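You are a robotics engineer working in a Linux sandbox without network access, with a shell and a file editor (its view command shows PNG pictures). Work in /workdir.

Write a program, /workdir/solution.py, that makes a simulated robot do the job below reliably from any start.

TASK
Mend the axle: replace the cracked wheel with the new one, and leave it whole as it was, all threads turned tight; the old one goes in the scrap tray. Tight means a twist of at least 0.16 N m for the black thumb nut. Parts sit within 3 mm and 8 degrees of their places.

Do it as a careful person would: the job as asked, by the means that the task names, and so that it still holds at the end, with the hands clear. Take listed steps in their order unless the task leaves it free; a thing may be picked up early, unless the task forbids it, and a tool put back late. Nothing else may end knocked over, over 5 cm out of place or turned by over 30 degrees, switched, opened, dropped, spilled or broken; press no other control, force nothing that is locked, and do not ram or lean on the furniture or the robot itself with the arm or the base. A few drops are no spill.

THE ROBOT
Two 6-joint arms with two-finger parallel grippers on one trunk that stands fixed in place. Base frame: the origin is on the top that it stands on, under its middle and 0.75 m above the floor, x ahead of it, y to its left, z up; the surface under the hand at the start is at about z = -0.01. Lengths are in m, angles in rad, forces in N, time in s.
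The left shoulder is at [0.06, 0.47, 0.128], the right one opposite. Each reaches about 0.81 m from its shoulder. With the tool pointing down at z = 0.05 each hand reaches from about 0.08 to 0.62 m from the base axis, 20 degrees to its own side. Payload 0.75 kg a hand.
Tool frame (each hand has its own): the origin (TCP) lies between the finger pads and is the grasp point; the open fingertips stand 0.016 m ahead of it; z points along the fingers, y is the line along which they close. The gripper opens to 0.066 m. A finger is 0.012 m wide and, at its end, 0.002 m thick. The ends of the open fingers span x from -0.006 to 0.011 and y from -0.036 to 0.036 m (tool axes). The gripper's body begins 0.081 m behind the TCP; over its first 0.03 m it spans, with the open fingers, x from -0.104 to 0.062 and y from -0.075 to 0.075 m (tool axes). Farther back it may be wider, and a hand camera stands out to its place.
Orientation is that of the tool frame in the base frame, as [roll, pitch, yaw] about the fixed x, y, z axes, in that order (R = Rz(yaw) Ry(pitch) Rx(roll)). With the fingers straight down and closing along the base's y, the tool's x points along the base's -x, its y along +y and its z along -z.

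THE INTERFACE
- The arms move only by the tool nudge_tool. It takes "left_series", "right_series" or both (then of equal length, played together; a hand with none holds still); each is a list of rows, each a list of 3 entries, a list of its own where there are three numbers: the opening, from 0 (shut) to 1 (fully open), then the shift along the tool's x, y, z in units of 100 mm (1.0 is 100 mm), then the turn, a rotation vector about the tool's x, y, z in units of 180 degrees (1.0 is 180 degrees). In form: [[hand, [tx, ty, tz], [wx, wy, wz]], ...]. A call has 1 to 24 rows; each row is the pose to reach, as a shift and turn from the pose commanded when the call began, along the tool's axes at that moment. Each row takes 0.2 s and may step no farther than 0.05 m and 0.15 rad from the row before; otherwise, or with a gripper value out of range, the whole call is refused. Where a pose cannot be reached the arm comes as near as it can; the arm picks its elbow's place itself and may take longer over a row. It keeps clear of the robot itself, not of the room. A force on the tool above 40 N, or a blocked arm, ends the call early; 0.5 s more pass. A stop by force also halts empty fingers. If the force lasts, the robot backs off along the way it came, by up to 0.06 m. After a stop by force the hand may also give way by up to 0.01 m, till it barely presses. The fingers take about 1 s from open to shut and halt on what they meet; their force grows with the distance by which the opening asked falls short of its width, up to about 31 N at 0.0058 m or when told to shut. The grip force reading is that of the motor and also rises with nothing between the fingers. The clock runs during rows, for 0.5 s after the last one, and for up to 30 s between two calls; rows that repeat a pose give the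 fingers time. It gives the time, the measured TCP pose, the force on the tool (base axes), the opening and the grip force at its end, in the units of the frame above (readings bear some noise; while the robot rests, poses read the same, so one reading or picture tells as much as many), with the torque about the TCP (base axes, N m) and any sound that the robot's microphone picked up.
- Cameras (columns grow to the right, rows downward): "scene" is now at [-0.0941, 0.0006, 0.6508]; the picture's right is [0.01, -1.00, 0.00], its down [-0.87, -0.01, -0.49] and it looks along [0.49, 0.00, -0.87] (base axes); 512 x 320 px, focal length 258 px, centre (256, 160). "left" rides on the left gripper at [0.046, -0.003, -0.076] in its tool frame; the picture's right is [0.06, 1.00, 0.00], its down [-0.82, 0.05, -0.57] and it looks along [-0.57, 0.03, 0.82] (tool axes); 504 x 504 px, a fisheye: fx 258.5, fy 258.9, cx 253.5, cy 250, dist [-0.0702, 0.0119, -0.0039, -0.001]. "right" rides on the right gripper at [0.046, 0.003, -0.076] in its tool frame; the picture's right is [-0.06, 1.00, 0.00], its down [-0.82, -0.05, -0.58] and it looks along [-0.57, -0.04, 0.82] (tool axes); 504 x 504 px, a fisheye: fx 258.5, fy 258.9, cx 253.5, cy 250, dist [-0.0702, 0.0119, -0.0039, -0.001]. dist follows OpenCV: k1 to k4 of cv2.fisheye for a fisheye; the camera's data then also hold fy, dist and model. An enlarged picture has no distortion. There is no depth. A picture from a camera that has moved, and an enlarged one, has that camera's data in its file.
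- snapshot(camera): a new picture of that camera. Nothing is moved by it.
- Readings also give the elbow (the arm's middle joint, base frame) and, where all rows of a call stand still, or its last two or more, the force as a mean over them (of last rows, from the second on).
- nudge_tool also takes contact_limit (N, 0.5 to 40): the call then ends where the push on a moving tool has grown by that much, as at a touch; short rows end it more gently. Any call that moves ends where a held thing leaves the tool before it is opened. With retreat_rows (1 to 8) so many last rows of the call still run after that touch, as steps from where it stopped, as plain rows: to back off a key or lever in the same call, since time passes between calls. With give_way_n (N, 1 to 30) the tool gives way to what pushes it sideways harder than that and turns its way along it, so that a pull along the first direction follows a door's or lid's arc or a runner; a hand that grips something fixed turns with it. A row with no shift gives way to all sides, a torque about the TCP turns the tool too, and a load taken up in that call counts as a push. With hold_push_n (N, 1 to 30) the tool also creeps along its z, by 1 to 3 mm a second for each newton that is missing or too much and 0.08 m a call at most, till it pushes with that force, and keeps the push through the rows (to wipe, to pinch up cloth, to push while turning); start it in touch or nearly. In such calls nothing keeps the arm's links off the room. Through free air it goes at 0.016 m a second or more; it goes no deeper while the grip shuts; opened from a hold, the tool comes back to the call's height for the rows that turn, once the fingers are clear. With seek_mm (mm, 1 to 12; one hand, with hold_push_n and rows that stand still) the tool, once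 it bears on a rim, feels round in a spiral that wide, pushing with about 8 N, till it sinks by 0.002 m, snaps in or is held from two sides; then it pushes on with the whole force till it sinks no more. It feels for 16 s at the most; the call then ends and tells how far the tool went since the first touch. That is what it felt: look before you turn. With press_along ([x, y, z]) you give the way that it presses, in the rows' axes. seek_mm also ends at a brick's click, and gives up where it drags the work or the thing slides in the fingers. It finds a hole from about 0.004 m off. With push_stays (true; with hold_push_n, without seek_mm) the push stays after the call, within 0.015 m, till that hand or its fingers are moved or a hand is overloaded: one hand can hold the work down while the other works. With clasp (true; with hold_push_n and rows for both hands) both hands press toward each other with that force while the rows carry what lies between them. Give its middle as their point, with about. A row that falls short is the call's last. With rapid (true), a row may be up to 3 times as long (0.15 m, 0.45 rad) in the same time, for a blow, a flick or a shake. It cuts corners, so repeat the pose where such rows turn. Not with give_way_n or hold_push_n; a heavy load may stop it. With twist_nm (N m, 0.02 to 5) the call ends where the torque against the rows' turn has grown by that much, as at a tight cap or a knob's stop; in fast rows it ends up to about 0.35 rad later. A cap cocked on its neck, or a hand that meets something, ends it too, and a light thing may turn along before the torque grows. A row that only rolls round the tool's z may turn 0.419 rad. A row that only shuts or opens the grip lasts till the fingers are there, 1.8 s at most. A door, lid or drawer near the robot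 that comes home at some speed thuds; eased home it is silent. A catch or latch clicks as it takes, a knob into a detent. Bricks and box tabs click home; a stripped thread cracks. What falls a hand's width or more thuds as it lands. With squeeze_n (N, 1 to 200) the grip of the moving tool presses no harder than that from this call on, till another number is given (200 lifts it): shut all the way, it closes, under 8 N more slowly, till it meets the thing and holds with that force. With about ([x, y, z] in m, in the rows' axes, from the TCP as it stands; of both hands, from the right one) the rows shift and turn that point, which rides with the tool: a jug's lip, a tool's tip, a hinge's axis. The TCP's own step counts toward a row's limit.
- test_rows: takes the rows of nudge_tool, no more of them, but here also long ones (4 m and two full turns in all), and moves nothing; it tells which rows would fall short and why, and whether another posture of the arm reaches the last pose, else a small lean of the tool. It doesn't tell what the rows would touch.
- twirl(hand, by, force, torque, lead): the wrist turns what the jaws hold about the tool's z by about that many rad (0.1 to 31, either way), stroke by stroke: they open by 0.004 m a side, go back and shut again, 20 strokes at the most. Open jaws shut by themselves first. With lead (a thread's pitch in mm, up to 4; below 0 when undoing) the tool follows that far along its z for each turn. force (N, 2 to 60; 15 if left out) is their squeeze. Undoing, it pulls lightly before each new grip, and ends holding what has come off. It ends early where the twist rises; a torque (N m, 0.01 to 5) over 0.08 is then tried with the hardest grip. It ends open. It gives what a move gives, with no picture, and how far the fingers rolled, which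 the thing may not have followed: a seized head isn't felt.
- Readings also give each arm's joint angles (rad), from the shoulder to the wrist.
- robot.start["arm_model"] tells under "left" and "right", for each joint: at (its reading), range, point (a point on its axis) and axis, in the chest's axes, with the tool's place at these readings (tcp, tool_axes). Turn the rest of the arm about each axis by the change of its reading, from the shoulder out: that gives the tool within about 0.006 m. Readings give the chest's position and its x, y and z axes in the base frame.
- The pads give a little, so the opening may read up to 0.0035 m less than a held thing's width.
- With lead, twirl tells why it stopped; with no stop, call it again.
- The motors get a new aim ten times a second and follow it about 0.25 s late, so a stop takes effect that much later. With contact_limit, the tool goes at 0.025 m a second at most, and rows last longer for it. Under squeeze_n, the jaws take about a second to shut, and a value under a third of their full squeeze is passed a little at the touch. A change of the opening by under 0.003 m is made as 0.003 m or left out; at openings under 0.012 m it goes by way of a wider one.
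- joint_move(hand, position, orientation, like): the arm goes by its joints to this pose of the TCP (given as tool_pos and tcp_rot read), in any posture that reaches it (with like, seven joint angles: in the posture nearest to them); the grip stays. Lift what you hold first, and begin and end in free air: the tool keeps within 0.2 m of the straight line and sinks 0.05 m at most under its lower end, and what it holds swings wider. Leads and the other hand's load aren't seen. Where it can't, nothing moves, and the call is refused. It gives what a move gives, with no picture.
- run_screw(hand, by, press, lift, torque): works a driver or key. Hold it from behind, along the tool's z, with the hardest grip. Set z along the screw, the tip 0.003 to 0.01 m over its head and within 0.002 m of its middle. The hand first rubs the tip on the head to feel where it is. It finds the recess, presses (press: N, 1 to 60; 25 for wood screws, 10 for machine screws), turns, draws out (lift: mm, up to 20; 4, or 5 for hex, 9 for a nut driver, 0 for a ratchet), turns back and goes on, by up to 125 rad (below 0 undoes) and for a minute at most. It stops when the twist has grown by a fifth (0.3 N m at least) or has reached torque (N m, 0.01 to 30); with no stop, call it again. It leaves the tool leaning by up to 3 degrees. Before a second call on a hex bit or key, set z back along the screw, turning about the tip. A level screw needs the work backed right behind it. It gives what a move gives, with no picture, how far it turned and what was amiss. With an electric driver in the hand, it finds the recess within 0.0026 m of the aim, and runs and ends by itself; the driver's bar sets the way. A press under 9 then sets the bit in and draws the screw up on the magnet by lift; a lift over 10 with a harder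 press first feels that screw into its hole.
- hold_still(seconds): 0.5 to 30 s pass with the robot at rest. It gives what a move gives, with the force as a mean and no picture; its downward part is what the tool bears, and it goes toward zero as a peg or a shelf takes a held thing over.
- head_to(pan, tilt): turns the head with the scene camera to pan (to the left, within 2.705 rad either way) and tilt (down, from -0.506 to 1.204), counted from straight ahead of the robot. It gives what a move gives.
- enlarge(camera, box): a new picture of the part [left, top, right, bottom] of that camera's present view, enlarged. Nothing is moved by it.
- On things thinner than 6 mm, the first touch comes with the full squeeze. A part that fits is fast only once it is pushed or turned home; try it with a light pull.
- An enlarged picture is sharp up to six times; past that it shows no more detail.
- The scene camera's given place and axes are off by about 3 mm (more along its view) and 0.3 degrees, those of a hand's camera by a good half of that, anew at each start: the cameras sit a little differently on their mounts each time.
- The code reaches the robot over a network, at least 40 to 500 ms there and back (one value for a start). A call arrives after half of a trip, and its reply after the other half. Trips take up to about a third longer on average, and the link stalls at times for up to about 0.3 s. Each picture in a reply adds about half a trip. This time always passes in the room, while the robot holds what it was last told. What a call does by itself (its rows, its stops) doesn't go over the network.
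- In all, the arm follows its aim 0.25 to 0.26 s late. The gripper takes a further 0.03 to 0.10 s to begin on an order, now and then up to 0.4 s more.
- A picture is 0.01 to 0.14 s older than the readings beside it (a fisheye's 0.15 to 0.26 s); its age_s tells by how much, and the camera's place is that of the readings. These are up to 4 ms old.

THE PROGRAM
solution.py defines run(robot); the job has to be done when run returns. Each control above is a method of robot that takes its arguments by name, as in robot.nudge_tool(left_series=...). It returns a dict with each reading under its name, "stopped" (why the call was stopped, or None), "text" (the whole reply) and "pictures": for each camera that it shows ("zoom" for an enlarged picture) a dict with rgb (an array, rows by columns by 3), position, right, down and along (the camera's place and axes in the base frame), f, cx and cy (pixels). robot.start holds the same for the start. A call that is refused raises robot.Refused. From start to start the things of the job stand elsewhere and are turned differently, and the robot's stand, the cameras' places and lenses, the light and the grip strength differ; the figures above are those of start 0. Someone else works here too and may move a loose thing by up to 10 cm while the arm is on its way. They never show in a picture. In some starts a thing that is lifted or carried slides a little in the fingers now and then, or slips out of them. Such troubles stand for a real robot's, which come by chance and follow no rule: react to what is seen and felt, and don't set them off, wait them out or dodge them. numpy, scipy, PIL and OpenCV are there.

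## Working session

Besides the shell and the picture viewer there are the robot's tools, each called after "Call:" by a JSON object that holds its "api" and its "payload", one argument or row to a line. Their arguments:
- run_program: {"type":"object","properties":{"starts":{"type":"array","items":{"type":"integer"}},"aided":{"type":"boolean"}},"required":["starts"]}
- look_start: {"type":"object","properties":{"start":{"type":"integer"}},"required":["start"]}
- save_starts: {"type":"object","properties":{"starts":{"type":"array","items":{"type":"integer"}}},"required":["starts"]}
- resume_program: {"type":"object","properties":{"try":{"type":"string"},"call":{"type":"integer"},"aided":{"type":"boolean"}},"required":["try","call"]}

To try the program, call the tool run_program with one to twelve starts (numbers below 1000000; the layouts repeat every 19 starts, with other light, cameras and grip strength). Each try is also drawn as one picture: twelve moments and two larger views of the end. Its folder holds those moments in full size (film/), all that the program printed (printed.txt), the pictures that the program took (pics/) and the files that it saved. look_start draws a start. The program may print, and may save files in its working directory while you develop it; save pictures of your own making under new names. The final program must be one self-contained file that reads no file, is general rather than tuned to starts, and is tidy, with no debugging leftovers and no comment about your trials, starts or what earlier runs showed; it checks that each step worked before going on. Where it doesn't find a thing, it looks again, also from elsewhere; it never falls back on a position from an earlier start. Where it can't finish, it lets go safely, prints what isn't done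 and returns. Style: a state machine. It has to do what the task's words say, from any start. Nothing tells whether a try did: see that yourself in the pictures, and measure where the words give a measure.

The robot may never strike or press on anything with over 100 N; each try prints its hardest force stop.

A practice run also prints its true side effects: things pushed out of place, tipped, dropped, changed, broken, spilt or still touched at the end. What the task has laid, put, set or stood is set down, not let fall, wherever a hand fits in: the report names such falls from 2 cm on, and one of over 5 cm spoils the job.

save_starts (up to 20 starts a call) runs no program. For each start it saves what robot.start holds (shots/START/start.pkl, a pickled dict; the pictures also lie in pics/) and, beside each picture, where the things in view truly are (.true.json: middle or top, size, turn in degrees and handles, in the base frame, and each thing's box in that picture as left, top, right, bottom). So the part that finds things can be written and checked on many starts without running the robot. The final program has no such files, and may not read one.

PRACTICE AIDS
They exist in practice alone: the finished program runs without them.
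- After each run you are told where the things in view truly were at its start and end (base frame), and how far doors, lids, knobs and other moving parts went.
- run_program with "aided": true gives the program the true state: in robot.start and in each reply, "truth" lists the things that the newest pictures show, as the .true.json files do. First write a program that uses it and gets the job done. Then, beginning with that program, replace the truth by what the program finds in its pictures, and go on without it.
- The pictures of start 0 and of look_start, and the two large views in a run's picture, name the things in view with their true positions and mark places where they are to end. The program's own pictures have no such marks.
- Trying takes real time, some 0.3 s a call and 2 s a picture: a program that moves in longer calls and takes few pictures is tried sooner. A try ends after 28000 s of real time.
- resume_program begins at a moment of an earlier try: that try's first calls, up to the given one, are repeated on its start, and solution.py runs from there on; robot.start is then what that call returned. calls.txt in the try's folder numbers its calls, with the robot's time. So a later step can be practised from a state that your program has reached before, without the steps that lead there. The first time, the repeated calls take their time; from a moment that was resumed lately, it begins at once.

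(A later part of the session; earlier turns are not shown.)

View /workdir/runs/050_start117037/film.png

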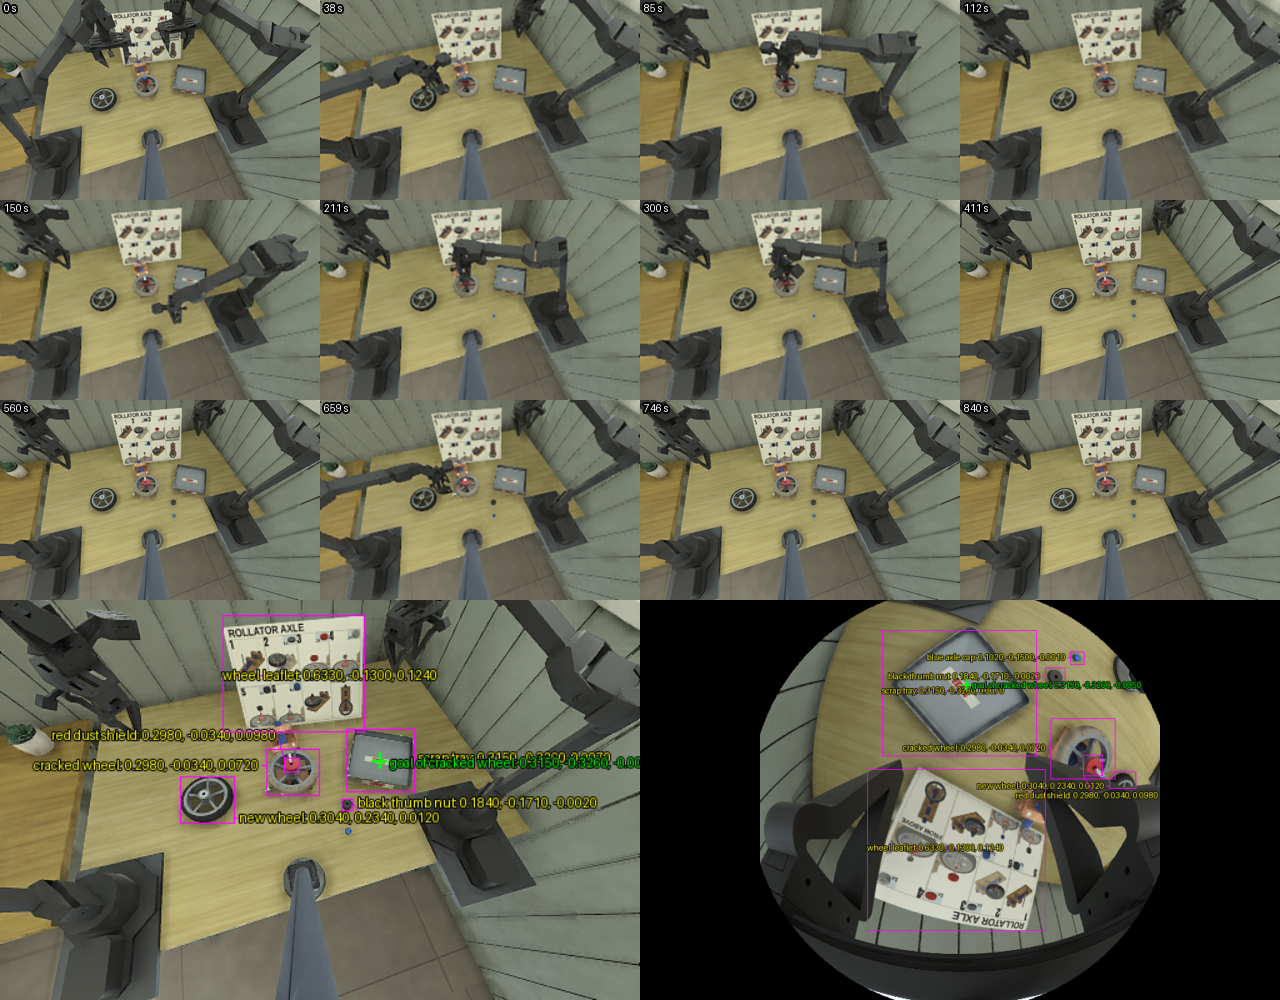

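```bash
cd /workdir && ls runs/050_start117037 runs/050_start117037/pics | grep -v json | tr '\n' ' ' | head -c 3000; echo; cat dev/picsheet.py; cat src/e_table.py
```

```text
runs/050_start117037: calls.txt film film.png pics printed.txt solution.py  runs/050_start117037/pics: 000_left.png 000_right.png 000_scene.png 001_left.png 002_right.png 008_zoom.png 012_zoom.png 016_zoom.png 019_zoom.png 022_zoom.png 026_zoom.png 028_zoom.png 032_zoom.png 035_zoom.png 039_zoom.png 042_zoom.png 045_zoom.png 049_zoom.png 051_zoom.png 056_right.png 059_right.png 061_right.png 065_left.png 067_left.png 070_left.png 071_scene.png 075_zoom.png 088_zoom.png 091_zoom.png 114_zoom.png 119_zoom.png 197_zoom.png 201_zoom.png 223_zoom.png 227_zoom.png 253_zoom.png 255_zoom.png 257_zoom.png 259_zoom.png 262_right.png 265_right.png 267_right.png 270_left.png 272_left.png 274_left.png 275_scene.png 279_zoom.png 283_zoom.png 292_zoom.png 294_zoom.png 296_zoom.png 298_zoom.png 304_zoom.png 312_zoom.png 315_zoom.png 317_zoom.png 319_zoom.png 324_zoom.png 333_zoom.png 335_zoom.png 337_zoom.png 339_zoom.png 343_right.png 345_right.png 347_right.png 350_left.png 352_left.png 354_left.png 355_scene.png 359_zoom.png 363_zoom.png 372_zoom.png 374_zoom.png 376_zoom.png 378_zoom.png 383_zoom.png 392_zoom.png 394_zoom.png 396_zoom.png 398_zoom.png 403_zoom.png 412_zoom.png 414_zoom.png 416_zoom.png 418_zoom.png 423_zoom.png 432_zoom.png 434_zoom.png 436_zoom.png 438_zoom.png 441_right.png 444_right.png 446_right.png 449_left.png 451_left.png 453_left.png 454_scene.png 458_zoom.png 462_zoom.png 470_zoom.png 472_zoom.png 474_zoom.png 477_zoom.png 480_right.png 482_right.png 484_right.png 487_left.png 489_left.png 491_left.png 492_scene.png 496_zoom.png 500_zoom.png 
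import sys,cv2,numpy as np,glob
ims=[]
for spec in sys.argv[1:]:
    run,names=spec.split(':')
    for n in names.split(','):
        f=sorted(glob.glob(f'runs/{run}/pics/{n}_*.png'))[0]
        im=cv2.resize(cv2.imread(f),(200,200)); cv2.putText(im,f'{run[9:]}:{n}',(2,14),0,0.45,(0,255,255),1); ims.append(im)
while len(ims)%6: ims.append(np.zeros((200,200,3),np.uint8))
cv2.imwrite('view/a.png',np.vstack([np.hstack(ims[i:i+6]) for i in range(0,len(ims),6)]))


# ---------------------------------------------------------------------------------------------
# The table


def hand_outline(opening):
    """Points round the hand's bulk, in the tool's axes."""
    square = square_outline(1.0, 0.0, 9)[0]
    return np.vstack([square * [(b - a) / 2, half + share * opening / MM, 0] + [(a + b) / 2, 0, z]
                      for a, b, half, share, z in HAND_LAYERS]) * MM


def leaning_pose(part, place, upright, lean=0.0):
    """The tool's pose with its pads on a toppled part, leaning from upright axes about the line of its grip."""
    axes = upright @ rotation([0, lean, 0])
    return place + part.radius * UP - axes @ PADS, axes


def has_colour(view, part, base):
    """Whether something at a place has a part's hue; the wheels are told apart by their tyres against their rims."""
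    colour = colour_at(view, base + circle(part.radius - 3.5 * MM) + (part.height - 2 * MM) * UP)
    if colour is None or (is_blue(colour), is_red(colour)) != (part is CAP, part is SHIELD):
        return False
    if part.seat:
        return True
    rim = colour_at(view, base + circle(60 * MM) + part.height * UP)
    return rim is not None and (colour.sum() < 0.62 * rim.sum()) == (part is NEW_WHEEL)


def shows_bore(view, top):
    """Whether the cap's upper face is dark in its middle."""
    middle, rim = (sample(view.image, view.project(top + circle(radius))).mean() for radius in (2 * MM, 7 * MM))
    return middle < 0.6 * rim


def sight_lying(view, part, place):
    """How a part lies, if the picture shows it near a place: the point under its middle, and its axis; else None."""
    def fit(axis, rise=0.0, **options):
        middle = (part.height / 2 if axis is UP else part.radius) * UP
        found = fit_near(view, part.shape, place + rise * UP + middle - part.height / 2 * axis, axis, 15 * MM,
                         shift_sd=[0.02, 0.02, 3 * MM], **options)
        under = found.base + part.height / 2 * found.axis - middle
        plausible = abs(under[2] - place[2]) < 10 * MM and abs(found.axis[2] - axis[2]) < 0.2
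        return Sighting(np.r_[under[:2], min(under[2], place[2])], UP if axis is UP else found.axis,
                        found.quality * (plausible and has_colour(view, part, under)))

    fits = [fit(UP, rise, tilt_sd=1e-4) for rise in (0.0, 4 * MM, -4 * MM)]
    if max(found.quality for found in fits) < 0.6:
        fits += [fit(np.sin(tilt) * way + np.cos(tilt) * UP, tilt_sd=0.2, reaches=(12, 10, 8, 6, 4, 3, 2, 2))
                 for tilt in np.radians(part.toppled_tilts) for way in circle(1.0, 24)]
    best = max(fits, key=lambda found: found.quality)
    if part is CAP and best.axis is UP and shows_bore(view, best.base + CAP_LENGTH * UP):
        best.axis = -UP
    return best if best.quality > CLEARLY_SEEN else None


def jig_direction(views, axle):
    """Which way the blue leg runs from the axle."""
    ways, score = circle(1.0, 120), 0
    points = axle - 25 * MM * UP + ways[:, None] * np.linspace(0.09, JIG_LENGTH, 40)[:, None]
    for view in views:
        pixels = view.project(points)
        _, g, b = np.moveaxis(sample(view.image, pixels), -1, 0)
        score = score + (np.clip((b - g) / (b + g + 20) - 0.05, 0, 0.2) * sample(view.clear, pixels)).sum(1)
    return ways[score.argmax()]


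class Table:
    """What is known of the table and of what lies on it."""

    def __init__(self, axle):
        self.axle, self.level = axle, axle[2] - SHOULDER_HEIGHT
        self.tray, self.tray_turn = None, 0.0
        self.places = {}    # the parts that lie on it
        self.bare = np.zeros(GRID.shape[:2], bool)
        self.cluttered = np.zeros(GRID.shape[:2], bool)
        self.jig = []       # points along its middle
        self.clutter = []   # thin cylinders along the borders of whatever else is there

    def chart(self, views):
        """Find the tray, the jig, the new wheel, the bare wood and whatever else stands about."""
        tray, turn, score = TopView(views, self.level + TRAY_HEIGHT).square(TRAY_HALF)
        if score < 0.3:
            raise Trouble('the scrap tray is not to be seen')
        self.tray, self.tray_turn = np.r_[tray[:2], self.level + TRAY_FLOOR], turn
        self.jig = self.axle + np.outer(np.linspace(0, JIG_LENGTH - JIG_HALF / 2, 7), jig_direction(views, self.axle))
        self.cluttered[:] = False
        wheel = next(self.likely_places(views, NEW_WHEEL), None)
        if wheel is not None:
            self.places[NEW_WHEEL] = wheel
        self.bare = TopView(views, self.level).bare
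        known = self.bare | (GRID[..., 0] < 0.06) | self.over_tray(GRID, 0.04)
        for x, y, radius, _ in self.known_things(CAP):
            known |= flat_distance(GRID, [x, y]) < 1.6 * radius
        unknown = cv2.morphologyEx((~known).astype(np.uint8), cv2.MORPH_OPEN, np.ones((12, 12)))
        self.cluttered = unknown > 0
        self.clutter = [(x, y, 0, 0.02 if x < PLATE_CORNER[0] and abs(y) > PLATE_CORNER[1] else 1.0)
                        for x, y in GRID[unknown > cv2.erode(unknown, np.ones((3, 3)))][::4]]

    def over_tray(self, points, margin=0.0):
        local = (points[..., :2] - self.tray[:2]) @ rotation(UP * self.tray_turn)[:2, :2]
        return np.abs(local).max(-1) < TRAY_HALF + margin

    def likely_places(self, views, part):
        """Places with a part's colour where the wood is no longer bare, or where a circle of its size shows."""
        radii = [r * MM for r, h in part.shape.rings if abs(h * MM - part.height) < 3 * MM and r * MM > part.radius / 2]
        bare = TopView(views, self.level).bare
        covered = cv2.morphologyEx((self.bare & ~bare).astype(np.uint8), cv2.MORPH_OPEN, np.ones((3, 3)))
        middles = [CORNER + patch[::-1] * CELL for patch in blobs(covered, 15) if part.seat]
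        middles += [top[:2] for top in TopView(views, self.level + part.height).circles(radii)]
        free, taken = bare & ~self.cluttered | self.over_tray(GRID, -15 * MM), []
        for place in (np.r_[middle, self.level] for middle in middles):
            others = taken + [(self.places[other], other.radius) for other in set(self.places) - {part}]
            if any(flat_distance(place, other) < radius for other, radius in others):
                continue
            surroundings = np.abs(flat_distance(GRID, place[:2]) - part.radius - 16 * MM) < 4 * MM
            if (not part.seat or free[surroundings].mean() > 0.4) and any(has_colour(v, part, place) for v in views):
                taken.append((place, 8 * MM))
                yield place

    def known_things(self, part):
        """What is in the way while a part is handled, as upright cylinders: x, y, radius, height."""
        things = POST + [(*self.axle[:2], 0.02, SHOULDER_HEIGHT + AXLE_LENGTH + 5 * MM)]
        things += [(*self.axle[:2], NEW_WHEEL.radius, SHOULDER_HEIGHT + NEW_WHEEL.height if part.seat else 0.02)]
        things += [(x, y, JIG_HALF, SHOULDER_HEIGHT) for x, y, _ in self.jig]
        things += [(*place[:2], other.radius, other.height + 15 * MM)
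                   for other, place in self.places.items() if other is not part]
        rim = self.tray + square_outline(TRAY_HALF, self.tray_turn, 36)[0]
        return things + [(x, y, 5 * MM, TRAY_HEIGHT) for x, y, _ in rim]

    def all_things(self, part):
        return np.array(self.known_things(part) + self.clutter)

    def clearance(self, part, points):
        """How far some points of the hand stay from everything but the part that it handles."""
        things = self.all_things(part)
        gaps = flat_distance(points[:, None, :2], things[:, :2]) - things[:, 2]
        return np.maximum(gaps, points[:, [2]] - self.level - things[:, 3]).min()

    def room(self, part):
        """For each cell, how far round it the table is bare."""
        bare = cv2.morphologyEx(self.bare.astype(np.uint8), cv2.MORPH_CLOSE, np.ones((6, 6)))
        bare[self.over_tray(GRID)] = 0
        for x, y, radius, _ in self.known_things(part):
            bare[flat_distance(GRID, [x, y]) < radius + 0.01] = 0
        return cv2.distanceTransform(bare, cv2.DIST_L2, 5) * CELL

    def free_spots(self, part, arm):
        """Bare places out in the open and in easy reach of an arm, best first, each with its cost."""
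        room, cells = self.room(part)[::5, ::5].ravel(), GRID[::5, ::5].reshape(-1, 2)
        spots = np.c_[cells, np.full(len(cells), self.level)]
        reach, from_axle = arm.reach(spots), flat_distance(spots, self.axle)
        from_tall = np.min([flat_distance(cells, [x, y]) - radius
                            for x, y, radius, height in self.all_things(part) if height > 0.08], 0)
        usable = (room > 0.04) & (reach > 0.24) & (reach < 0.52) & (from_axle > 0.15)
        usable &= (spots[:, 0] > 0.04) & (np.abs(spots[:, 1]) < abs(arm.chain.shoulder[1]))
        cost = (0.5 * from_axle + 2 * np.maximum(np.abs(reach - 0.38) - 0.06, 0)
                + 3 * np.maximum(0.07 - room, 0) + 2 * np.maximum(0.18 - from_tall, 0))
        return [(cost[i], spots[i]) for i in np.argsort(cost) if usable[i]]
```

```bash
cd /workdir && python dev/picsheet.py 050_start117037:227,253,255,257,259,279,283,304,324,359,363,383 && sed -n 205,240p runs/050_start117037/calls.txt | cut -c1-220
```

```text
205 360.0 s nudge_tool
206 360.9 s nudge_tool
207 361.8 s nudge_tool
208 362.7 s nudge_tool
209 363.8 s nudge_tool
210 365.4 s nudge_tool
211 366.3 s nudge_tool
212 368.0 s nudge_tool
213 369.9 s nudge_tool
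214 371.5 s nudge_tool
215 373.2 s nudge_tool
216 373.4 s enlarge
217 375.1 s nudge_tool
218 375.3 s enlarge
219 378.4 s nudge_tool
220 378.7 s enlarge
221 383.4 s nudge_tool
222 383.6 s enlarge
223 388.0 s nudge_tool
224 390.6 s nudge_tool
225 390.8 s snapshot
226 395.4 s nudge_tool
227 395.6 s snapshot
228 398.4 s nudge_tool
229 398.6 s snapshot
230 399.8 s nudge_tool
231 402.5 s nudge_tool
232 402.6 s snapshot
233 407.2 s nudge_tool
234 407.4 s snapshot
235 410.2 s nudge_tool
236 410.4 s snapshot
237 410.7 s snapshot
238 412.6 s nudge_tool
239 416.1 s nudge_tool
240 417.4 s nudge_tool
```

View /workdir/view/a.png

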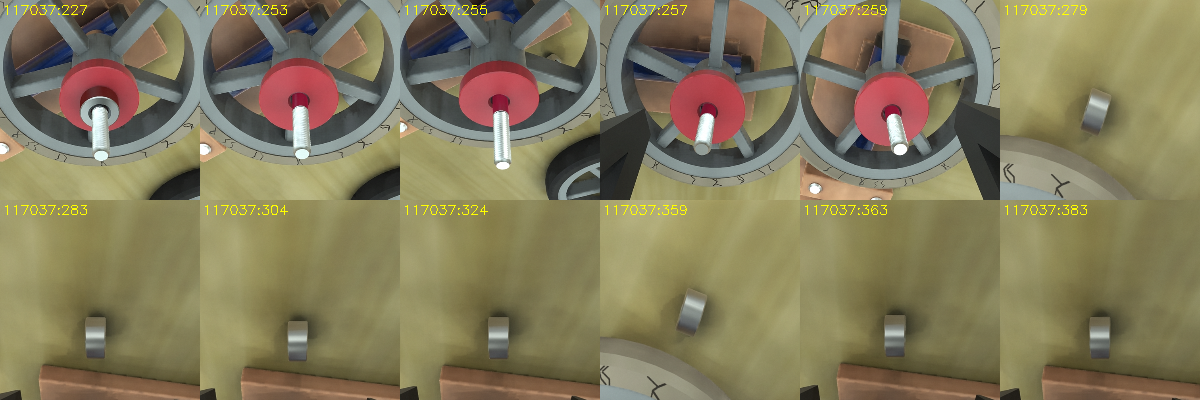

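```bash
cd /workdir && grep -H -E "closed to|slipped|left the|not to be found" runs/*/printed.txt | grep -v -E "runs/04[5-9]" | sed 's/printed.txt://' | cut -c1-130 | tail -40; ls runs | wc -l; cat src/b_shapes.py | sed -n 30,83p
```

```text
runs/026_start6/[499] SEARCH: the dust shield is not to be found
runs/026_start6/[534] SEARCH: the dust shield is not to be found
runs/026_start6/[567] SEARCH: the dust shield is not to be found
runs/028_start16/[397] SEARCH: the dust shield is not to be found
runs/028_start16/[429] SEARCH: the dust shield is not to be found
runs/028_start16/[461] SEARCH: the dust shield is not to be found
runs/028_start16/[493] SEARCH: the dust shield is not to be found
runs/028_start16/[525] SEARCH: the dust shield is not to be found
runs/033_start115/[282] SEARCH: the dust shield is not to be found
runs/033_start115/[319] SEARCH: the dust shield is not to be found
runs/033_start115/[356] SEARCH: the dust shield is not to be found
runs/033_start115/[393] SEARCH: the dust shield is not to be found
runs/033_start116/[297] SEARCH: the dust shield is not to be found
runs/033_start116/[334] SEARCH: the dust shield is not to be found
runs/033_start116/[371] SEARCH: the dust shield is not to be found
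runs/033_start116/[543] SEARCH: the dust shield is not to be found
runs/033_start116/[580] SEARCH: the dust shield is not to be found
runs/033_start116/[617] SEARCH: the dust shield is not to be found
runs/033_start116/[654] SEARCH: the dust shield is not to be found
runs/033_start116/[691] SEARCH: the dust shield is not to be found
runs/033_start118/[466] SEARCH: the new wheel is not to be found
runs/035_start130/[695] PICK_UP: the fingers closed to 0 mm instead of 18 mm
runs/035_start132/[403] PICK_UP: the fingers closed to 0 mm instead of 42 mm
runs/036_start49856/RECOVER: stopped in row 1 (right hand): the held thing left the tool; the commanded pose is now the measured o
runs/036_start65037/PICK_UP: the fingers closed to 0 mm instead of 42 mm
runs/037_start56823/GRIP_ON_AXLE: the fingers closed to 8 mm instead of 20 mm
runs/044_start354468/SEARCH: the spacer is not to be found
runs/044_start354468/SEARCH: the spacer is not to be found
runs/044_start354468/SEARCH: the spacer is not to be found
runs/044_start354468/SEARCH: the spacer is not to be found
runs/044_start354468/SEARCH: the spacer is not to be found
runs/044_start354468/SEARCH: the spacer is not to be found
runs/044_start354468/SEARCH: the spacer is not to be found
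runs/044_start354468/SEARCH: the spacer is not to be found
runs/044_start354468/SEARCH: the spacer is not to be found
runs/044_start354468/SEARCH: the spacer is not to be found
runs/044_start354468/SEARCH: the spacer is not to be found
runs/044_start428678/PICK_UP: the fingers closed to 0 mm instead of 42 mm
runs/050_start117037/GRIP_ON_AXLE: the fingers closed to 8 mm instead of 20 mm
runs/050_start806182/PICK_UP: the fingers closed to 0 mm instead of 20 mm
150
    grip_height: float      # of the fingertips over its underside
    toppled_tilts: tuple = ()   # degrees at which it can rest on its side

    @property
    def opening(self):
        return self.grip_width + 16 * MM


AXLE_SHAPE = Shape(((11, 0), (3, 92), (4, 90.3)), ((4, 2, 89),), ((0, 3.9, 0, 90.3), (0, 3.2, 90, 92)))
WHEEL_SHAPE = Shape(((55.8, 26.9), (64.55, 27), (55.8, 1), (16.1, 41.5), (5.7, 42)), ((16, 24, 41),),
                    ((0, 15.6, 0, 42), (55.8, 64.5, 1, 26.9), (65, 71, 3, 25), (65, 75, 7, 20)))
SHIELD_SHAPE = Shape(((21.25, 0.5), (21.15, 8.5), (4.5, 7.8)), ((21.25, 1, 8),),
                     ((4.5, 20.8, 0.5, 7.8), (6, 20.6, 7, 9)))
SPACER_SHAPE = Shape(((10, 0.6), (9.4, 10), (5.7, 10)), ((10, 1, 9),), ((0, 10, 0.6, 9.4),))
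NUT_SHAPE = Shape(((15.7, 0), (15.7, 14), (4.35, 14)), ((15.9, 1, 13),), ((0, 15.6, 0.3, 14),))
CAP_SHAPE = Shape(((9, 0.3), (9.05, 12), (6, 15)), ((9, 1, 11),), ((0, 8.9, 0, 12), (0, 5.9, 12, 15)))

OLD_WHEEL = Part('cracked wheel', WHEEL_SHAPE, 75 * MM, 27 * MM, 0.0, 32 * MM, 27 * MM)
NEW_WHEEL = Part('new wheel', WHEEL_SHAPE, 75 * MM, 27 * MM, 0.0, 32 * MM, 27 * MM)
SHIELD = Part('dust shield', SHIELD_SHAPE, 21 * MM, 9 * MM, 42 * MM, 42 * MM, 1 * MM)
SPACER = Part('spacer', SPACER_SHAPE, 10 * MM, 10 * MM, 51.2 * MM, 20 * MM, 1.5 * MM, (90,))
NUT = Part('thumb nut', NUT_SHAPE, 16 * MM, 14 * MM, 61.3 * MM, 32 * MM, 2 * MM, (90,))
CAP = Part('axle cap', CAP_SHAPE, 9 * MM, 13 * MM, 81 * MM, 18 * MM, 1.5 * MM, (90, 135))

SHOULDER_HEIGHT = 60 * MM   # of the axle's shoulder, on which the wheel lies, over the table
AXLE_LENGTH, CAP_LENGTH = 92 * MM, 15 * MM
JIG_LENGTH, JIG_HALF = 0.22, 0.06    # of the board that holds the axle's blue leg
THREAD_START = 70 * MM      # where the loose nut comes to rest
THREAD_PITCH = 1.25 * MM
POST = [(0, 0, 0.055, 0.06), (-0.003, 0, 0.034, 1.0)]   # the head's post and its foot: x, y, radius, height
PLATE_CORNER = (0.2, 0.33)  # the flat plates that the arms stand on lie behind this x and beyond this y
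POST_BERTH = 0.16           # how far a travelling hand keeps from the post's middle
TRAY_HALF, TRAY_HEIGHT, TRAY_FLOOR = 98 * MM, 32 * MM, 4 * MM


def axle_below(height):
    """The axle with the parts that have their seats under a height."""
    parts = [part for part in (NEW_WHEEL, SHIELD, SPACER, NUT, CAP) if part.seat < height]
    return sum((part.shape.raised(part.seat / MM) for part in parts), AXLE_SHAPE)


STACK_SHAPE = axle_below(AXLE_LENGTH)

# A finger as its hand's camera sees it, in the tool's axes with y counted from the pad.
FINGER = np.array([(-60, 8, -72), (-26, 6.5, -54), (-13.4, 3.28, -18.6), (-1.25, -0.14, 15), (8.8, -0.03, 15.4),
                   (8.35, 1.89, 15.85), (15.3, 17.04, -18.6), (32, 13, -54), (35, 80, -54), (-60, 80, -72)]) * MM
FINGER_EDGES = ((2, 16), (3, 6), (5, 16))   # its sharp edges: first corner, number of samples
TIPS = np.array([3.8, 0.0, 15.5]) * MM      # the middle between the fingertips
PADS = np.array([3.8, 0.0, 10.5]) * MM      # the middle between their pads
# The hand's bulk in layers: x from, x to, half width, share of the opening that adds to it, z.
HAND_LAYERS = ((-2, 10, 5, 0.5, 16), (-8, 13, 11, 0.5, 5), (-14, 16, 19, 0.5, -10), (-28, 33, 30, 0.5, -25),
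               (-60, 68, 75, 0, -54), (-104, 68, 75, 0, -75), (-45, 45, 45, 0, -200))
```

```bash
cd /workdir && sed -n 1,354p src/d_arm.py | sed -n 60,354p
```

```text
        self.sign = 1 if side == 'left' else -1
        self.chain = Chain(robot.start, side)
        self.errors = np.zeros(len(self.ERROR_SD))
        self.opening, self.least_width = FULL_OPENING, 0.0
        self.heard = ''
        self.note(robot.start)
        self.aim = self.angles          # the joint angles last asked for
        self.slack = np.zeros(6)        # how far they stand off the joints on average, learnt from each move
        self.lens = robot.start['pictures'][side]
        position, axes = self.chain.pose(self.angles)
        self.mount = axes.T @ (self.lens['position'] - position)
        self.mount_axes = Rotation.from_matrix(camera_axes(self.lens) @ axes).as_matrix()
        self.tips_quality, self.tips_seen = -1.0, None
        self.find_fingers(self.lens)

    def note(self, reply):
        """Take the readings from a reply."""
        def read(name):
            return np.array(reply[f'{self.side}_{name}'])

        coarse = read('joint angles')[Chain.JOINTS]
        fine = self.chain.solve(read('tool_pos'), Rotation.from_euler('xyz', read('tcp_rot')).as_matrix(), coarse)
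        self.angles = coarse if fine is None else fine
        self.width, self.force, self.moment = float(read('gripper_width')), read('ft_force'), read('moment')
        self.heard += ''.join(line for line in reply['text'].splitlines() if line.startswith('heard'))

    # Geometry

    def joint_errors(self, angles, errors):
        sagging = [1, 2, 4]
        offsets = errors[:6].copy()
        offsets[sagging] -= errors[6:9] * self.chain.unfold(angles)[2][2, sagging]
        return offsets

    def true_pose(self, angles, errors):
        return self.chain.pose(angles + self.joint_errors(angles, errors))

    def camera_pose(self, position, axes, errors):
        return position + axes @ (self.mount + errors[9:12]), self.mount_axes @ (axes @ rotation(errors[12:15])).T

    @property
    def pose(self):
        return self.true_pose(self.angles, self.errors)

    @property
    def jacobian(self):
        return self.chain.unfold(self.angles + self.errors[:6])[2]

    @property
    def rolled(self):
        """How far the hand is turned about the fingers' direction from the middle of its range."""
        return float(-self.sign * self.angles[5])

    def angles_for(self, position, axes, near):
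        """The readings at which the tool truly has this pose, or None if it is out of reach."""
        true = self.chain.solve(position, axes, near + self.errors[:6])
        if true is None:
            return None
        angles = true - self.joint_errors(true - self.joint_errors(true, self.errors), self.errors)
        inside = np.all((angles > self.chain.limits[:, 0]) & (angles < self.chain.limits[:, 1]))
        return angles if inside else None

    def strain(self, position, axes):
        """How far a pose swings the elbow back behind the shoulder, or straightens the elbow or the wrist."""
        angles = self.angles_for(position, axes, self.chain.zero * [1, 1, 1, 0, 1, 0])
        if angles is None:
            return np.inf
        return max(0.0, -0.18 - angles[1]) + max(0.0, 0.7 - angles[2]) + 3 * max(0.0, 0.3 - angles[4])

    def reach(self, point):
        return flat_distance(point, self.chain.shoulder)

    def outward(self, point):
        return unit((point - self.chain.shoulder) * FLAT)

    def facing(self, point, lean=0.0, yaw=0.0):
        """Tool axes over a point: fingers down, leaning away from the shoulder, camera on the shoulder's side."""
        x, y, _ = self.outward(point)
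        return rotation(UP * (np.arctan2(y, x) + yaw)) @ rotation([0, -lean, 0]) @ FINGERS_DOWN

    # Moving

    def send(self, steps, aim, **options):
        """Send shifts and turns as rows of nudge_tool; tells whether a limit among the options stopped them."""
        rows = [[self.opening / FULL_OPENING, (shift / 0.1).tolist(), (turn / np.pi).tolist()] for shift, turn in steps]
        reply = self.robot.nudge_tool(**{f'{self.side}_series': rows}, **options)
        self.note(reply)
        fell_short = 'hand out of reach' in reply['text']
        self.aim = self.angles + self.slack if reply['stopped'] or fell_short else aim
        if self.least_width and self.width < self.least_width:
            self.least_width = 0.0
            raise Trouble(f'the {self.side} hand has lost its hold')
        if fell_short or reply['stopped'] and not options:
            raise Trouble(reply['stopped'] or f'the {self.side} arm fell short of its aim')
        return bool(reply['stopped'])

    def play(self, aims):
        """Take the joints through a list of aims."""
        for first in range(0, len(aims), 24):
            batch = aims[first:first + 24]
            (origin, origin_axes), *poses = [self.chain.pose(aim + self.SAG) for aim in [self.aim, *batch]]
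            self.send([(origin_axes.T @ (position - origin), rotation_vector(origin_axes.T @ axes))
                       for position, axes in poses], batch[-1])

    def line(self, position, turn, speed):
        """Joint angles along a straight line, or None if it is out of reach."""
        start, start_axes = self.pose
        count = int(max(np.linalg.norm(position - start) / (0.2 * speed), np.linalg.norm(turn) / 0.08)) + 1
        path = [self.angles]
        for t in np.arange(1, count + 1) / count:
            t = t * t * (3 - 2 * t)
            path.append(self.angles_for(start + t * (position - start), rotation(t * turn) @ start_axes, path[-1]))
            if path[-1] is None:
                return None
        return path

    def move(self, position, axes=None, speed=0.1):
        """Go along a straight line, each joint's aim leading by what its friction takes."""
        turn = np.zeros(3) if axes is None else rotation_vector(axes @ self.pose[1].T)
        path = self.line(position, turn, speed)
        if path is None and abs(unit(turn)[2]) > 0.8:
            path = self.line(position, turn - 2 * np.pi * unit(turn), speed)
        if path is None:
            raise Trouble(f'the {self.side} arm cannot reach {np.round(position, 3)}')
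        lead, aims = self.aim - self.angles - self.slack, []
        for angles, change in zip(path[1:], np.diff(path, axis=0)):
            lead = np.clip(lead + change * np.abs(change) / 2e-3, -self.LEAD, self.LEAD)
            aims.append(angles + self.slack + lead)
        self.play(aims + aims[-1:])
        self.slack = self.slack + 0.25 * np.clip(path[-1] - self.angles, -0.015, 0.015)

    def shifting(self, shift):
        """The change of aim for a small shift: up and down by the arm, sideways by the wrist, which sticks least."""
        jacobian = self.jacobian
        change = np.linalg.solve(jacobian, np.r_[shift * UP, 0, 0, 0])
        change[3:5] += np.linalg.solve(jacobian[:2, 3:5], shift[:2])
        return change

    def correct(self, miss):
        self.play([self.aim + self.shifting(miss)])

    def settle(self, position, axes, within=0.6 * MM, height=2.5 * MM):
        """Move, and correct until the tool stands within the tolerances."""
        here, here_axes = self.pose
        if np.linalg.norm(position - here) > 6 * MM or np.linalg.norm(rotation_vector(axes @ here_axes.T)) > 0.025:
            self.move(position, axes, speed=0.04)
        for _ in range(8):
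            miss = position - self.pose[0]
            if abs(miss[2]) > height:
                self.correct(0.8 * miss)
            elif np.linalg.norm(miss[:2]) > within:
                self.correct(0.8 * miss * FLAT)
            else:
                break

    def bearing(self, force):
        """The change of aim that bears down with a force, without pushing sideways."""
        return -force * self.jacobian[2] / self.STIFFNESS

    def press(self, force):
        """Bear down by so many newtons more."""
        self.play([self.aim + self.bearing(force)])

    def relax(self, force=0.0):
        """Stop pushing and twisting, but for a downward force, so that the hand stays put when it opens."""
        aim = self.angles + self.slack + self.bearing(force)
        self.play(np.linspace(self.aim, aim, int(np.abs(aim - self.aim).max() / 0.01) + 2)[1:])

    def lower(self, position, step=2 * MM, guided=False):
        """Step down to a position until something bears the tool; returns the height left.

        The tool is steered to keep over the position, unless what it holds is guided by the axle.
        """
        free, moving = [2.0, 2.0], True
        for _ in range(int((self.pose[0] - position)[2] / step) + 20):
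            miss = position - self.pose[0]
            if miss[2] > -1 * MM:
                break
            if moving or self.force[2] < np.median(free) - 2:
                self.correct(np.r_[(0.0 if guided else 0.7) * miss[:2], max(miss[2], -step)])
            elif self.force[2] < np.median(free) + 3:
                self.press(1.5)
            else:
                break
            moving = (position - self.pose[0])[2] - miss[2] > 0.4 * MM
            if moving:
                free.append(self.force[2])
        return (self.pose[0] - position)[2]

    def wiggle(self, reach):
        """Rub to and fro under a light push; tells whether the tool sinks."""
        start = self.pose[0][2]
        self.relax(6)
        self.play([self.aim + self.shifting(way * share) for way in circle(reach, 3)
                   for share in (0.5, 1, 0.5, 0, -0.5, -1, -0.5, 0)])
        return self.pose[0][2] < start - 1 * MM

    def work_down(self, position, within, guided=False):
        """Lower what is held, wiggling it where it catches; tells whether it gets near enough to a position."""
        for _ in range(6):
            if self.lower(position, 2.5 * MM, guided) < within:
                return True
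            if not (self.wiggle(2 * MM) or self.wiggle(4 * MM)):
                break
        return False

    def pull(self, *forces):
        """Pull upward with one force after the other; tells whether what is held has come along."""
        start = self.pose[0][2]
        for force in forces:
            self.relax(-force)
            if self.pose[0][2] > start + 3 * MM:
                self.relax()
                return True
        return False

    def roll(self, angle, advance=0.0, step=0.4, **options):
        """Turn about the fingers' direction while advancing along it."""
        count = int(abs(angle) / step) + 1
        aim = self.aim + np.linalg.solve(self.jacobian, np.r_[advance * self.pose[1][:, 2], 0, 0, 0])
        aim[5] -= self.sign * angle
        shares = np.r_[np.arange(1, count + 1) / count, 1, 1]
        return self.send([(UP * advance * t, UP * angle * t) for t in shares], aim, **options)

    def set_opening(self, width):
        self.opening, self.least_width = float(np.clip(width, 0, FULL_OPENING)), 0.0
        self.play([self.aim] * 3)

    def grip(self, width):
        """Shut the fingers on something of this width, and watch from then on that it stays between them."""
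        self.set_opening(0)
        if not width - 5 * MM < self.width < width + 3 * MM:
            raise Trouble(f'the fingers closed to {self.width / MM:.0f} mm instead of {width / MM:.0f} mm')
        self.least_width = self.width - 7 * MM

    # Looking

    def view_of(self, picture):
        on_tool = Camera(picture, *self.camera_pose(np.zeros(3), np.eye(3), self.errors))
        clear = clear_of_hand(on_tool, picture['rgb'].shape[:2], self.width)
        return View(picture, *self.camera_pose(*self.pose, self.errors), clear)

    def find_fingers(self, picture):
        """Learn where the fingertips are for the camera, if this picture shows them better than those before."""
        shift, quality = fit_fingers(View(picture, self.mount, self.mount_axes), self.width)
        if quality > self.tips_quality:
            self.tips_quality, self.errors[9:12] = quality, shift
            self.tips_seen = self.mount_axes @ (TIPS - self.mount - shift)

    def look(self):
        return self.view_of(self.robot.snapshot(camera=self.side)['pictures'][self.side])

    def look_at(self, point, radius):
        """A picture of what lies within a radius of a point, enlarged where that helps."""
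        camera = Camera(self.lens, *self.camera_pose(*self.pose, self.errors))
        half = max(camera.focal[0] * radius / np.linalg.norm(point - camera.position), 42)
        if half > 140:
            return self.look()
        size = np.array(self.lens['rgb'].shape[1::-1])
        middle = np.clip(camera.project(point), half, size - half)
        box = [int(edge) for edge in np.r_[middle - half, middle + half]]
        return self.view_of(self.robot.enlarge(camera=self.side, box=box)['pictures']['zoom'])


def fit_arm_errors(records):
    """Fit the arms' errors so that all sightings of an upright thing agree; returns its place.

    A record is an arm, its joint readings, and a point on the thing and its direction in the camera's frame.
    """
    arms = list(dict.fromkeys(record[0] for record in records))
    scale = np.r_[[0.01] * 3, np.tile(Arm.ERROR_SD, len(arms))]

    def unpack(x):
        return x[:3], dict(zip(arms, x[3:].reshape(len(arms), -1)))

    def sightings(errors):
        for arm, angles, point, axis in records:
            eye, eye_axes = arm.camera_pose(*arm.true_pose(angles, errors[arm]), errors[arm])
            yield eye + point @ eye_axes, axis @ eye_axes, np.linalg.norm(point)

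    def misses(x):
        place, errors = unpack(x)
        rows = [x[3:] / scale[3:]]
        for arm in arms:
            eye, eye_axes = arm.camera_pose(np.zeros(3), np.eye(3), errors[arm])
            rows.append((eye + arm.tips_seen @ eye_axes - TIPS) / (0.2 * MM))
        for point, axis, distance in sightings(errors):
            rows += [(point - place) / (0.0022 * distance), axis[:2] / (0.017 * distance)]
        return np.concatenate(rows)

    guess = np.concatenate([next(sightings({arm: arm.errors for arm in arms}))[0]] + [arm.errors for arm in arms])
    place, errors = unpack(least_squares(misses, guess, x_scale=scale, loss='soft_l1', f_scale=2, ftol=1e-5).x)
    for arm in arms:
        arm.errors = errors[arm]
    return place
```

```bash
cd /workdir && cat dev/build.sh; cat dev/exp_topple.py; cat dev/topple.py; cat dev/hooks.py 2>/dev/null | head -90; ls dev
```

```text
#!/bin/bash
# usage: build.sh [RUN CALL] ; env STOP='python expr'
cd /workdir; cat src/*.py dev/hooks.py > solution.py
if [ -n "$1" ]; then python - "$1" "$2" >> solution.py <<'P'
import sys,glob,pickle
L=pickle.load(open(sorted(glob.glob(f'runs/{sys.argv[1]}*/log.pkl'))[-1],'rb')); print('CK =',repr(L['cks'][int(sys.argv[2])]))
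P
fi
[ -n "$STOP" ] && echo "STOP = lambda job, state: $STOP" >> solution.py
[ -n "$EXP" ] && cat $EXP >> solution.py
python -c "import solution"

# ---- experiment: leave parts toppled, and see that they are found and set upright
_NAMES = {SPACER: 'steel spacer', NUT: 'black thumb nut', CAP: 'blue axle cap', SHIELD: 'red dust shield'}
_rng = np.random.default_rng(SEED)
def _true(j):
    t = j.robot.now.get(_NAMES[j.part], {})
    return {k: v for k, v in t.items() if k in ('centre',) or 'tilt' in k or 'yaw' in k or 'turn' in k or 'lean' in k}
def _drop(j):
    arm = j.arm
    _, spot, axes = j.best_spot(arm, 0.0)
    up = arm.facing(spot, 0, _rng.choice([-1.2, -0.6, 0, 0.6, 1.2]))
    for k in range(20):
        lean = up @ rotation([0, -0.85, 0])
        if j.awkwardness(arm, spot + 0.03 * UP, lean) < 0.3: break
        up = arm.facing(spot, 0, _rng.uniform(-2, 2))
    j.travel(spot + 0.06 * UP - up @ TIPS, up)
    arm.move(spot + _rng.uniform(0.035, 0.05) * UP - lean @ TIPS, lean)
    j.let_go(); arm.move(spot + 0.07 * UP - up @ TIPS, up)
    j.sighted = spot
    j.steps[0] = (OFF, j.part); j.effort = 0
    return State.SEARCH
Job.put_on = _drop
_load = load_job
def load_job(data, robot):
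    j = _load(data, robot); j.steps = [(OFF, CAP)] + [(ON, p) for p in PLAN]; j.lying_axis = UP; j.effort = 0
    return j
CK = (CK[0], 'NEXT_STEP', CK[2])
Job.inspect = lambda j: State.SEARCH if j.effort < 12 else State.NEXT_STEP
_sl = sight_lying
def sight_lying(view, part, place):
    r = _sl(view, part, place); j = sys._getframe(1).f_locals['self']
    say(j, 'lying', r and (r.base * 1e3, r.axis * 10, round(r.quality, 2)), _true(j)); return r
import sys,re,glob
for f in sorted(glob.glob(f'runs/{sys.argv[1]}*/trace.txt')):
    out=f[5:-10]
    for l in open(f):
        if m:=re.search(r'PUT_ON (.*)',l): out+='\n  '+m[1].split()[-1]+':'
        elif '!!' in l: out+=' '+l.strip()[:50]
        elif 'TURN_UP' in l: out+=' TURN'
        elif 'lying' in l:
            n=re.search(r'\[(\d+)\]',l)[1]; t=re.search(r"'tilt': (\d+)",l); t=t and t[1]
            if 'None' in l: out+=f' {n}(-/{t})'; continue
            a=re.findall(r'array\(\[(.*?)\]\)',l)[1].split(','); q=re.search(r'\((\d\.\d+)\)\)',l)[1]
            out+=f" {n}({'U' if float(a[2])>5 else 'D' if float(a[2])<-5 else 'S'}{q[1:]}/{t})"
    print(out)

# ---- dev hooks
import pickle, traceback, base64, zlib, sys, io
np.set_printoptions(precision=1, suppress=True, linewidth=200)
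_T = []
def trace(*a): _T.append(' '.join(map(str, a)))
import builtins
def print(*a):
    trace('!!', *a); builtins.print(_T[-2].split()[0] if len(_T) > 1 else '', *a)
class Spy:
    def __init__(s, robot):
        s._r = robot; s.start = robot.start; s.Refused = robot.Refused; s.n = 0; s.log = []; s.views = []; s.truth = {}; s.last = robot.start; s.tag = ''; s.cks = {}
        s._truth(robot.start)
    def _truth(s, rep):
        s.now = {th['name']: th for th in rep.get('truth') or [] if 'centre' in th}
        s.truth.update(s.now)
    def __getattr__(s, name):
        def call(**kw):
            rep = getattr(s._r, name)(**kw); s.n += 1; s._truth(rep)
            if 'clock' in rep: s.last = rep
            f = sys._getframe(1); st = []
            while f and f.f_code.co_name not in ('advance', 'run'): st.append(f.f_code.co_name); f = f.f_back
            s.stack = '/'.join(x for x in st[::-1] if not x.startswith(('_', '<')) and x not in ('send', 'play', 'ease_by'))
            s.log.append((s.n, name, kw, {k: v for k, v in rep.items() if k != 'pictures'}, s.tag, s.stack))
            extra = [l for l in rep['text'].split('\n') if not l.startswith(('clock', 'left_', 'right_', 'chest', 'head pan', 'left joints allow', 'right joints allow', 'taken', 'hardest press', 'stops so far', 'stopped in')) and 'times; it has' not in l]
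            if extra or rep['stopped']: trace(f'  <{s.n} {s.stack}>', (rep['stopped'] or '')[:110], ' | '.join(extra))
            return rep
        return call
    def save(s):
        open('trace.txt', 'w').write('\n'.join(_T) + '\n')
        for v in s.views: v['pic'] = dict(v['pic'], rgb=cv2.imencode('.png', np.asarray(v['pic']['rgb'], np.uint8))[1])
        pickle.dump(dict(log=s.log, views=s.views, start=s.start, cks=s.cks, poses=POSES), open('log.pkl', 'wb'))
POSES = {}
def _wrap(cls, name, after):
    f = getattr(cls, name)
    def _w(self, *a, **k):
        r = f(self, *a, **k); after(self, r, *a); return r
    setattr(cls, name, _w)
def _view(self, v, picture):
    r = self.robot
    r.views.append(dict(n=r.n, tag=r.tag, stack=r.__dict__.get('stack'), side=self.side, pic=picture, pos=v.position, axes=v.axes, angles=self.angles, errors=self.errors.copy(), pose=self.pose, width=self.width, truth=dict(r.now)))
_wrap(Arm, 'view_of', _view)
def _note(self, r, rep): POSES[self.robot.n] = (self.side, *self.pose, self.force, self.moment, self.width, self.angles)
_wrap(Arm, 'note', _note)
def say(job, *a): trace(f'    [{job.robot.n}]', *a)
_wrap(Job, 'sight_held', lambda j, r: say(j, 'held', j.held.base * 1e3, np.degrees((j.arm.pose[1] @ j.held.axis)[:2]), round(j.held.quality, 2), 'w', round(j.arm.width * 1e3, 1)))
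_wrap(Job, 'sight_axle', lambda j, r, v: say(j, 'axle', (r - j.axle) * 1e3))
_wrap(Job, 'sight_on_axle', lambda j, r: say(j, 'on axle', r and ((r[0] - j.axle) * 1e3, round(float(r[1]) * 1e3, 1))))
_wrap(Job, 'tighten', lambda j, r: say(j, 'tighten', j.fast, 'friction', np.median(j.idle_twists[-7:]), [float(POSES[e[0]][4][2]) for e in j.robot.log[-32:] if e[5] == 'tighten/roll']))
_wrap(Job, 'plan_grip', lambda j, r, p, *k: say(j, 'plan', j.arm.side, 'lean', j.lean, 'at', p * 1e3, 'yaw', r is not None and round(rotation_vector(r @ j.arm.facing(p, j.lean).T)[2], 1)))
_wrap(Arm, 'lower', lambda a, r, *k: say(a, 'lower left', round(r * 1e3, 1), a.force))
_wrap(Job, 'calibrate', lambda j, r: say(j, 'axle', j.axle * 1e3, [sum(r[0] is a for r in j.records) for a in j.arms], *[np.degrees(a.errors[:9]) for a in j.arms]))
_wrap(Job, 'survey', lambda j, r: say(j, 'head', j.head_shift * 1e3, 'tray', j.table.tray * 1e3, {p.name: v * 1e3 for p, v in j.table.places.items()}))
_PARTS = {p.name: p for p in (OLD_WHEEL, NEW_WHEEL, SHIELD, SPACER, NUT, CAP)}
_CLASSES = {c.__name__: c for c in (Job, Arm, Chain, Table, Sighting)}
def dump_job(job):
    class P(pickle.Pickler):
        def persistent_id(s, o):
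            if isinstance(o, Spy): return 'robot'
            if isinstance(o, Part): return o.name
            if isinstance(o, type) and o.__name__ in _CLASSES: return o.__name__
            if isinstance(o, np.ndarray) and o.shape == (504, 504, 3): return 'rgb'
    b = io.BytesIO(); P(b).dump(job); return base64.b64encode(zlib.compress(b.getvalue()))
def load_job(data, robot):
    class U(pickle.Unpickler):
        def persistent_load(s, k): return robot if k == 'robot' else np.zeros((504, 504, 3)) if k == 'rgb' else _PARTS.get(k) or _CLASSES[k]
    return U(io.BytesIO(zlib.decompress(base64.b64decode(data)))).load()
CK = None; STOP = lambda job, state: False
def run(robot):
    robot = Spy(robot)
    try:
        if CK: robot.n, name, data = CK; job = load_job(data, robot); state = State[name]
        else: job = Job(robot); state = State.FIND_AXLE
        while state is not State.DONE:
            robot.tag = f'{state.name} {job.part.name if job.steps else ""}'
            robot.cks[robot.n] = (robot.n, state.name, dump_job(job))
            if STOP(job, state): break
            if state is not State.NEXT_STEP: trace(f"[{robot.n}] t={robot.last['clock']:.0f} {robot.tag}")
            state = job.advance(state)
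        print('END', robot.n, robot.last['clock'], 'steps left', len(job.steps))
    except Exception:
        traceback.print_exc(file=sys.stdout)
    finally:
        robot.save()
ana.py
base.py
build.sh
e1.py
e2.py
e3.py
e4.py
e5.py
e6.py
e7.py
e8.py
e9.py
ed.py
events.py
exp_topple.py
final_v1.py
final_v2.py
final_v3.py
geo.py
hooks.py
kin.py
margins.py
mont.py
picsheet.py
pv.py
topple.py
topple.sh
tr.py
track.py
turns.py
util.py
vis.py
```

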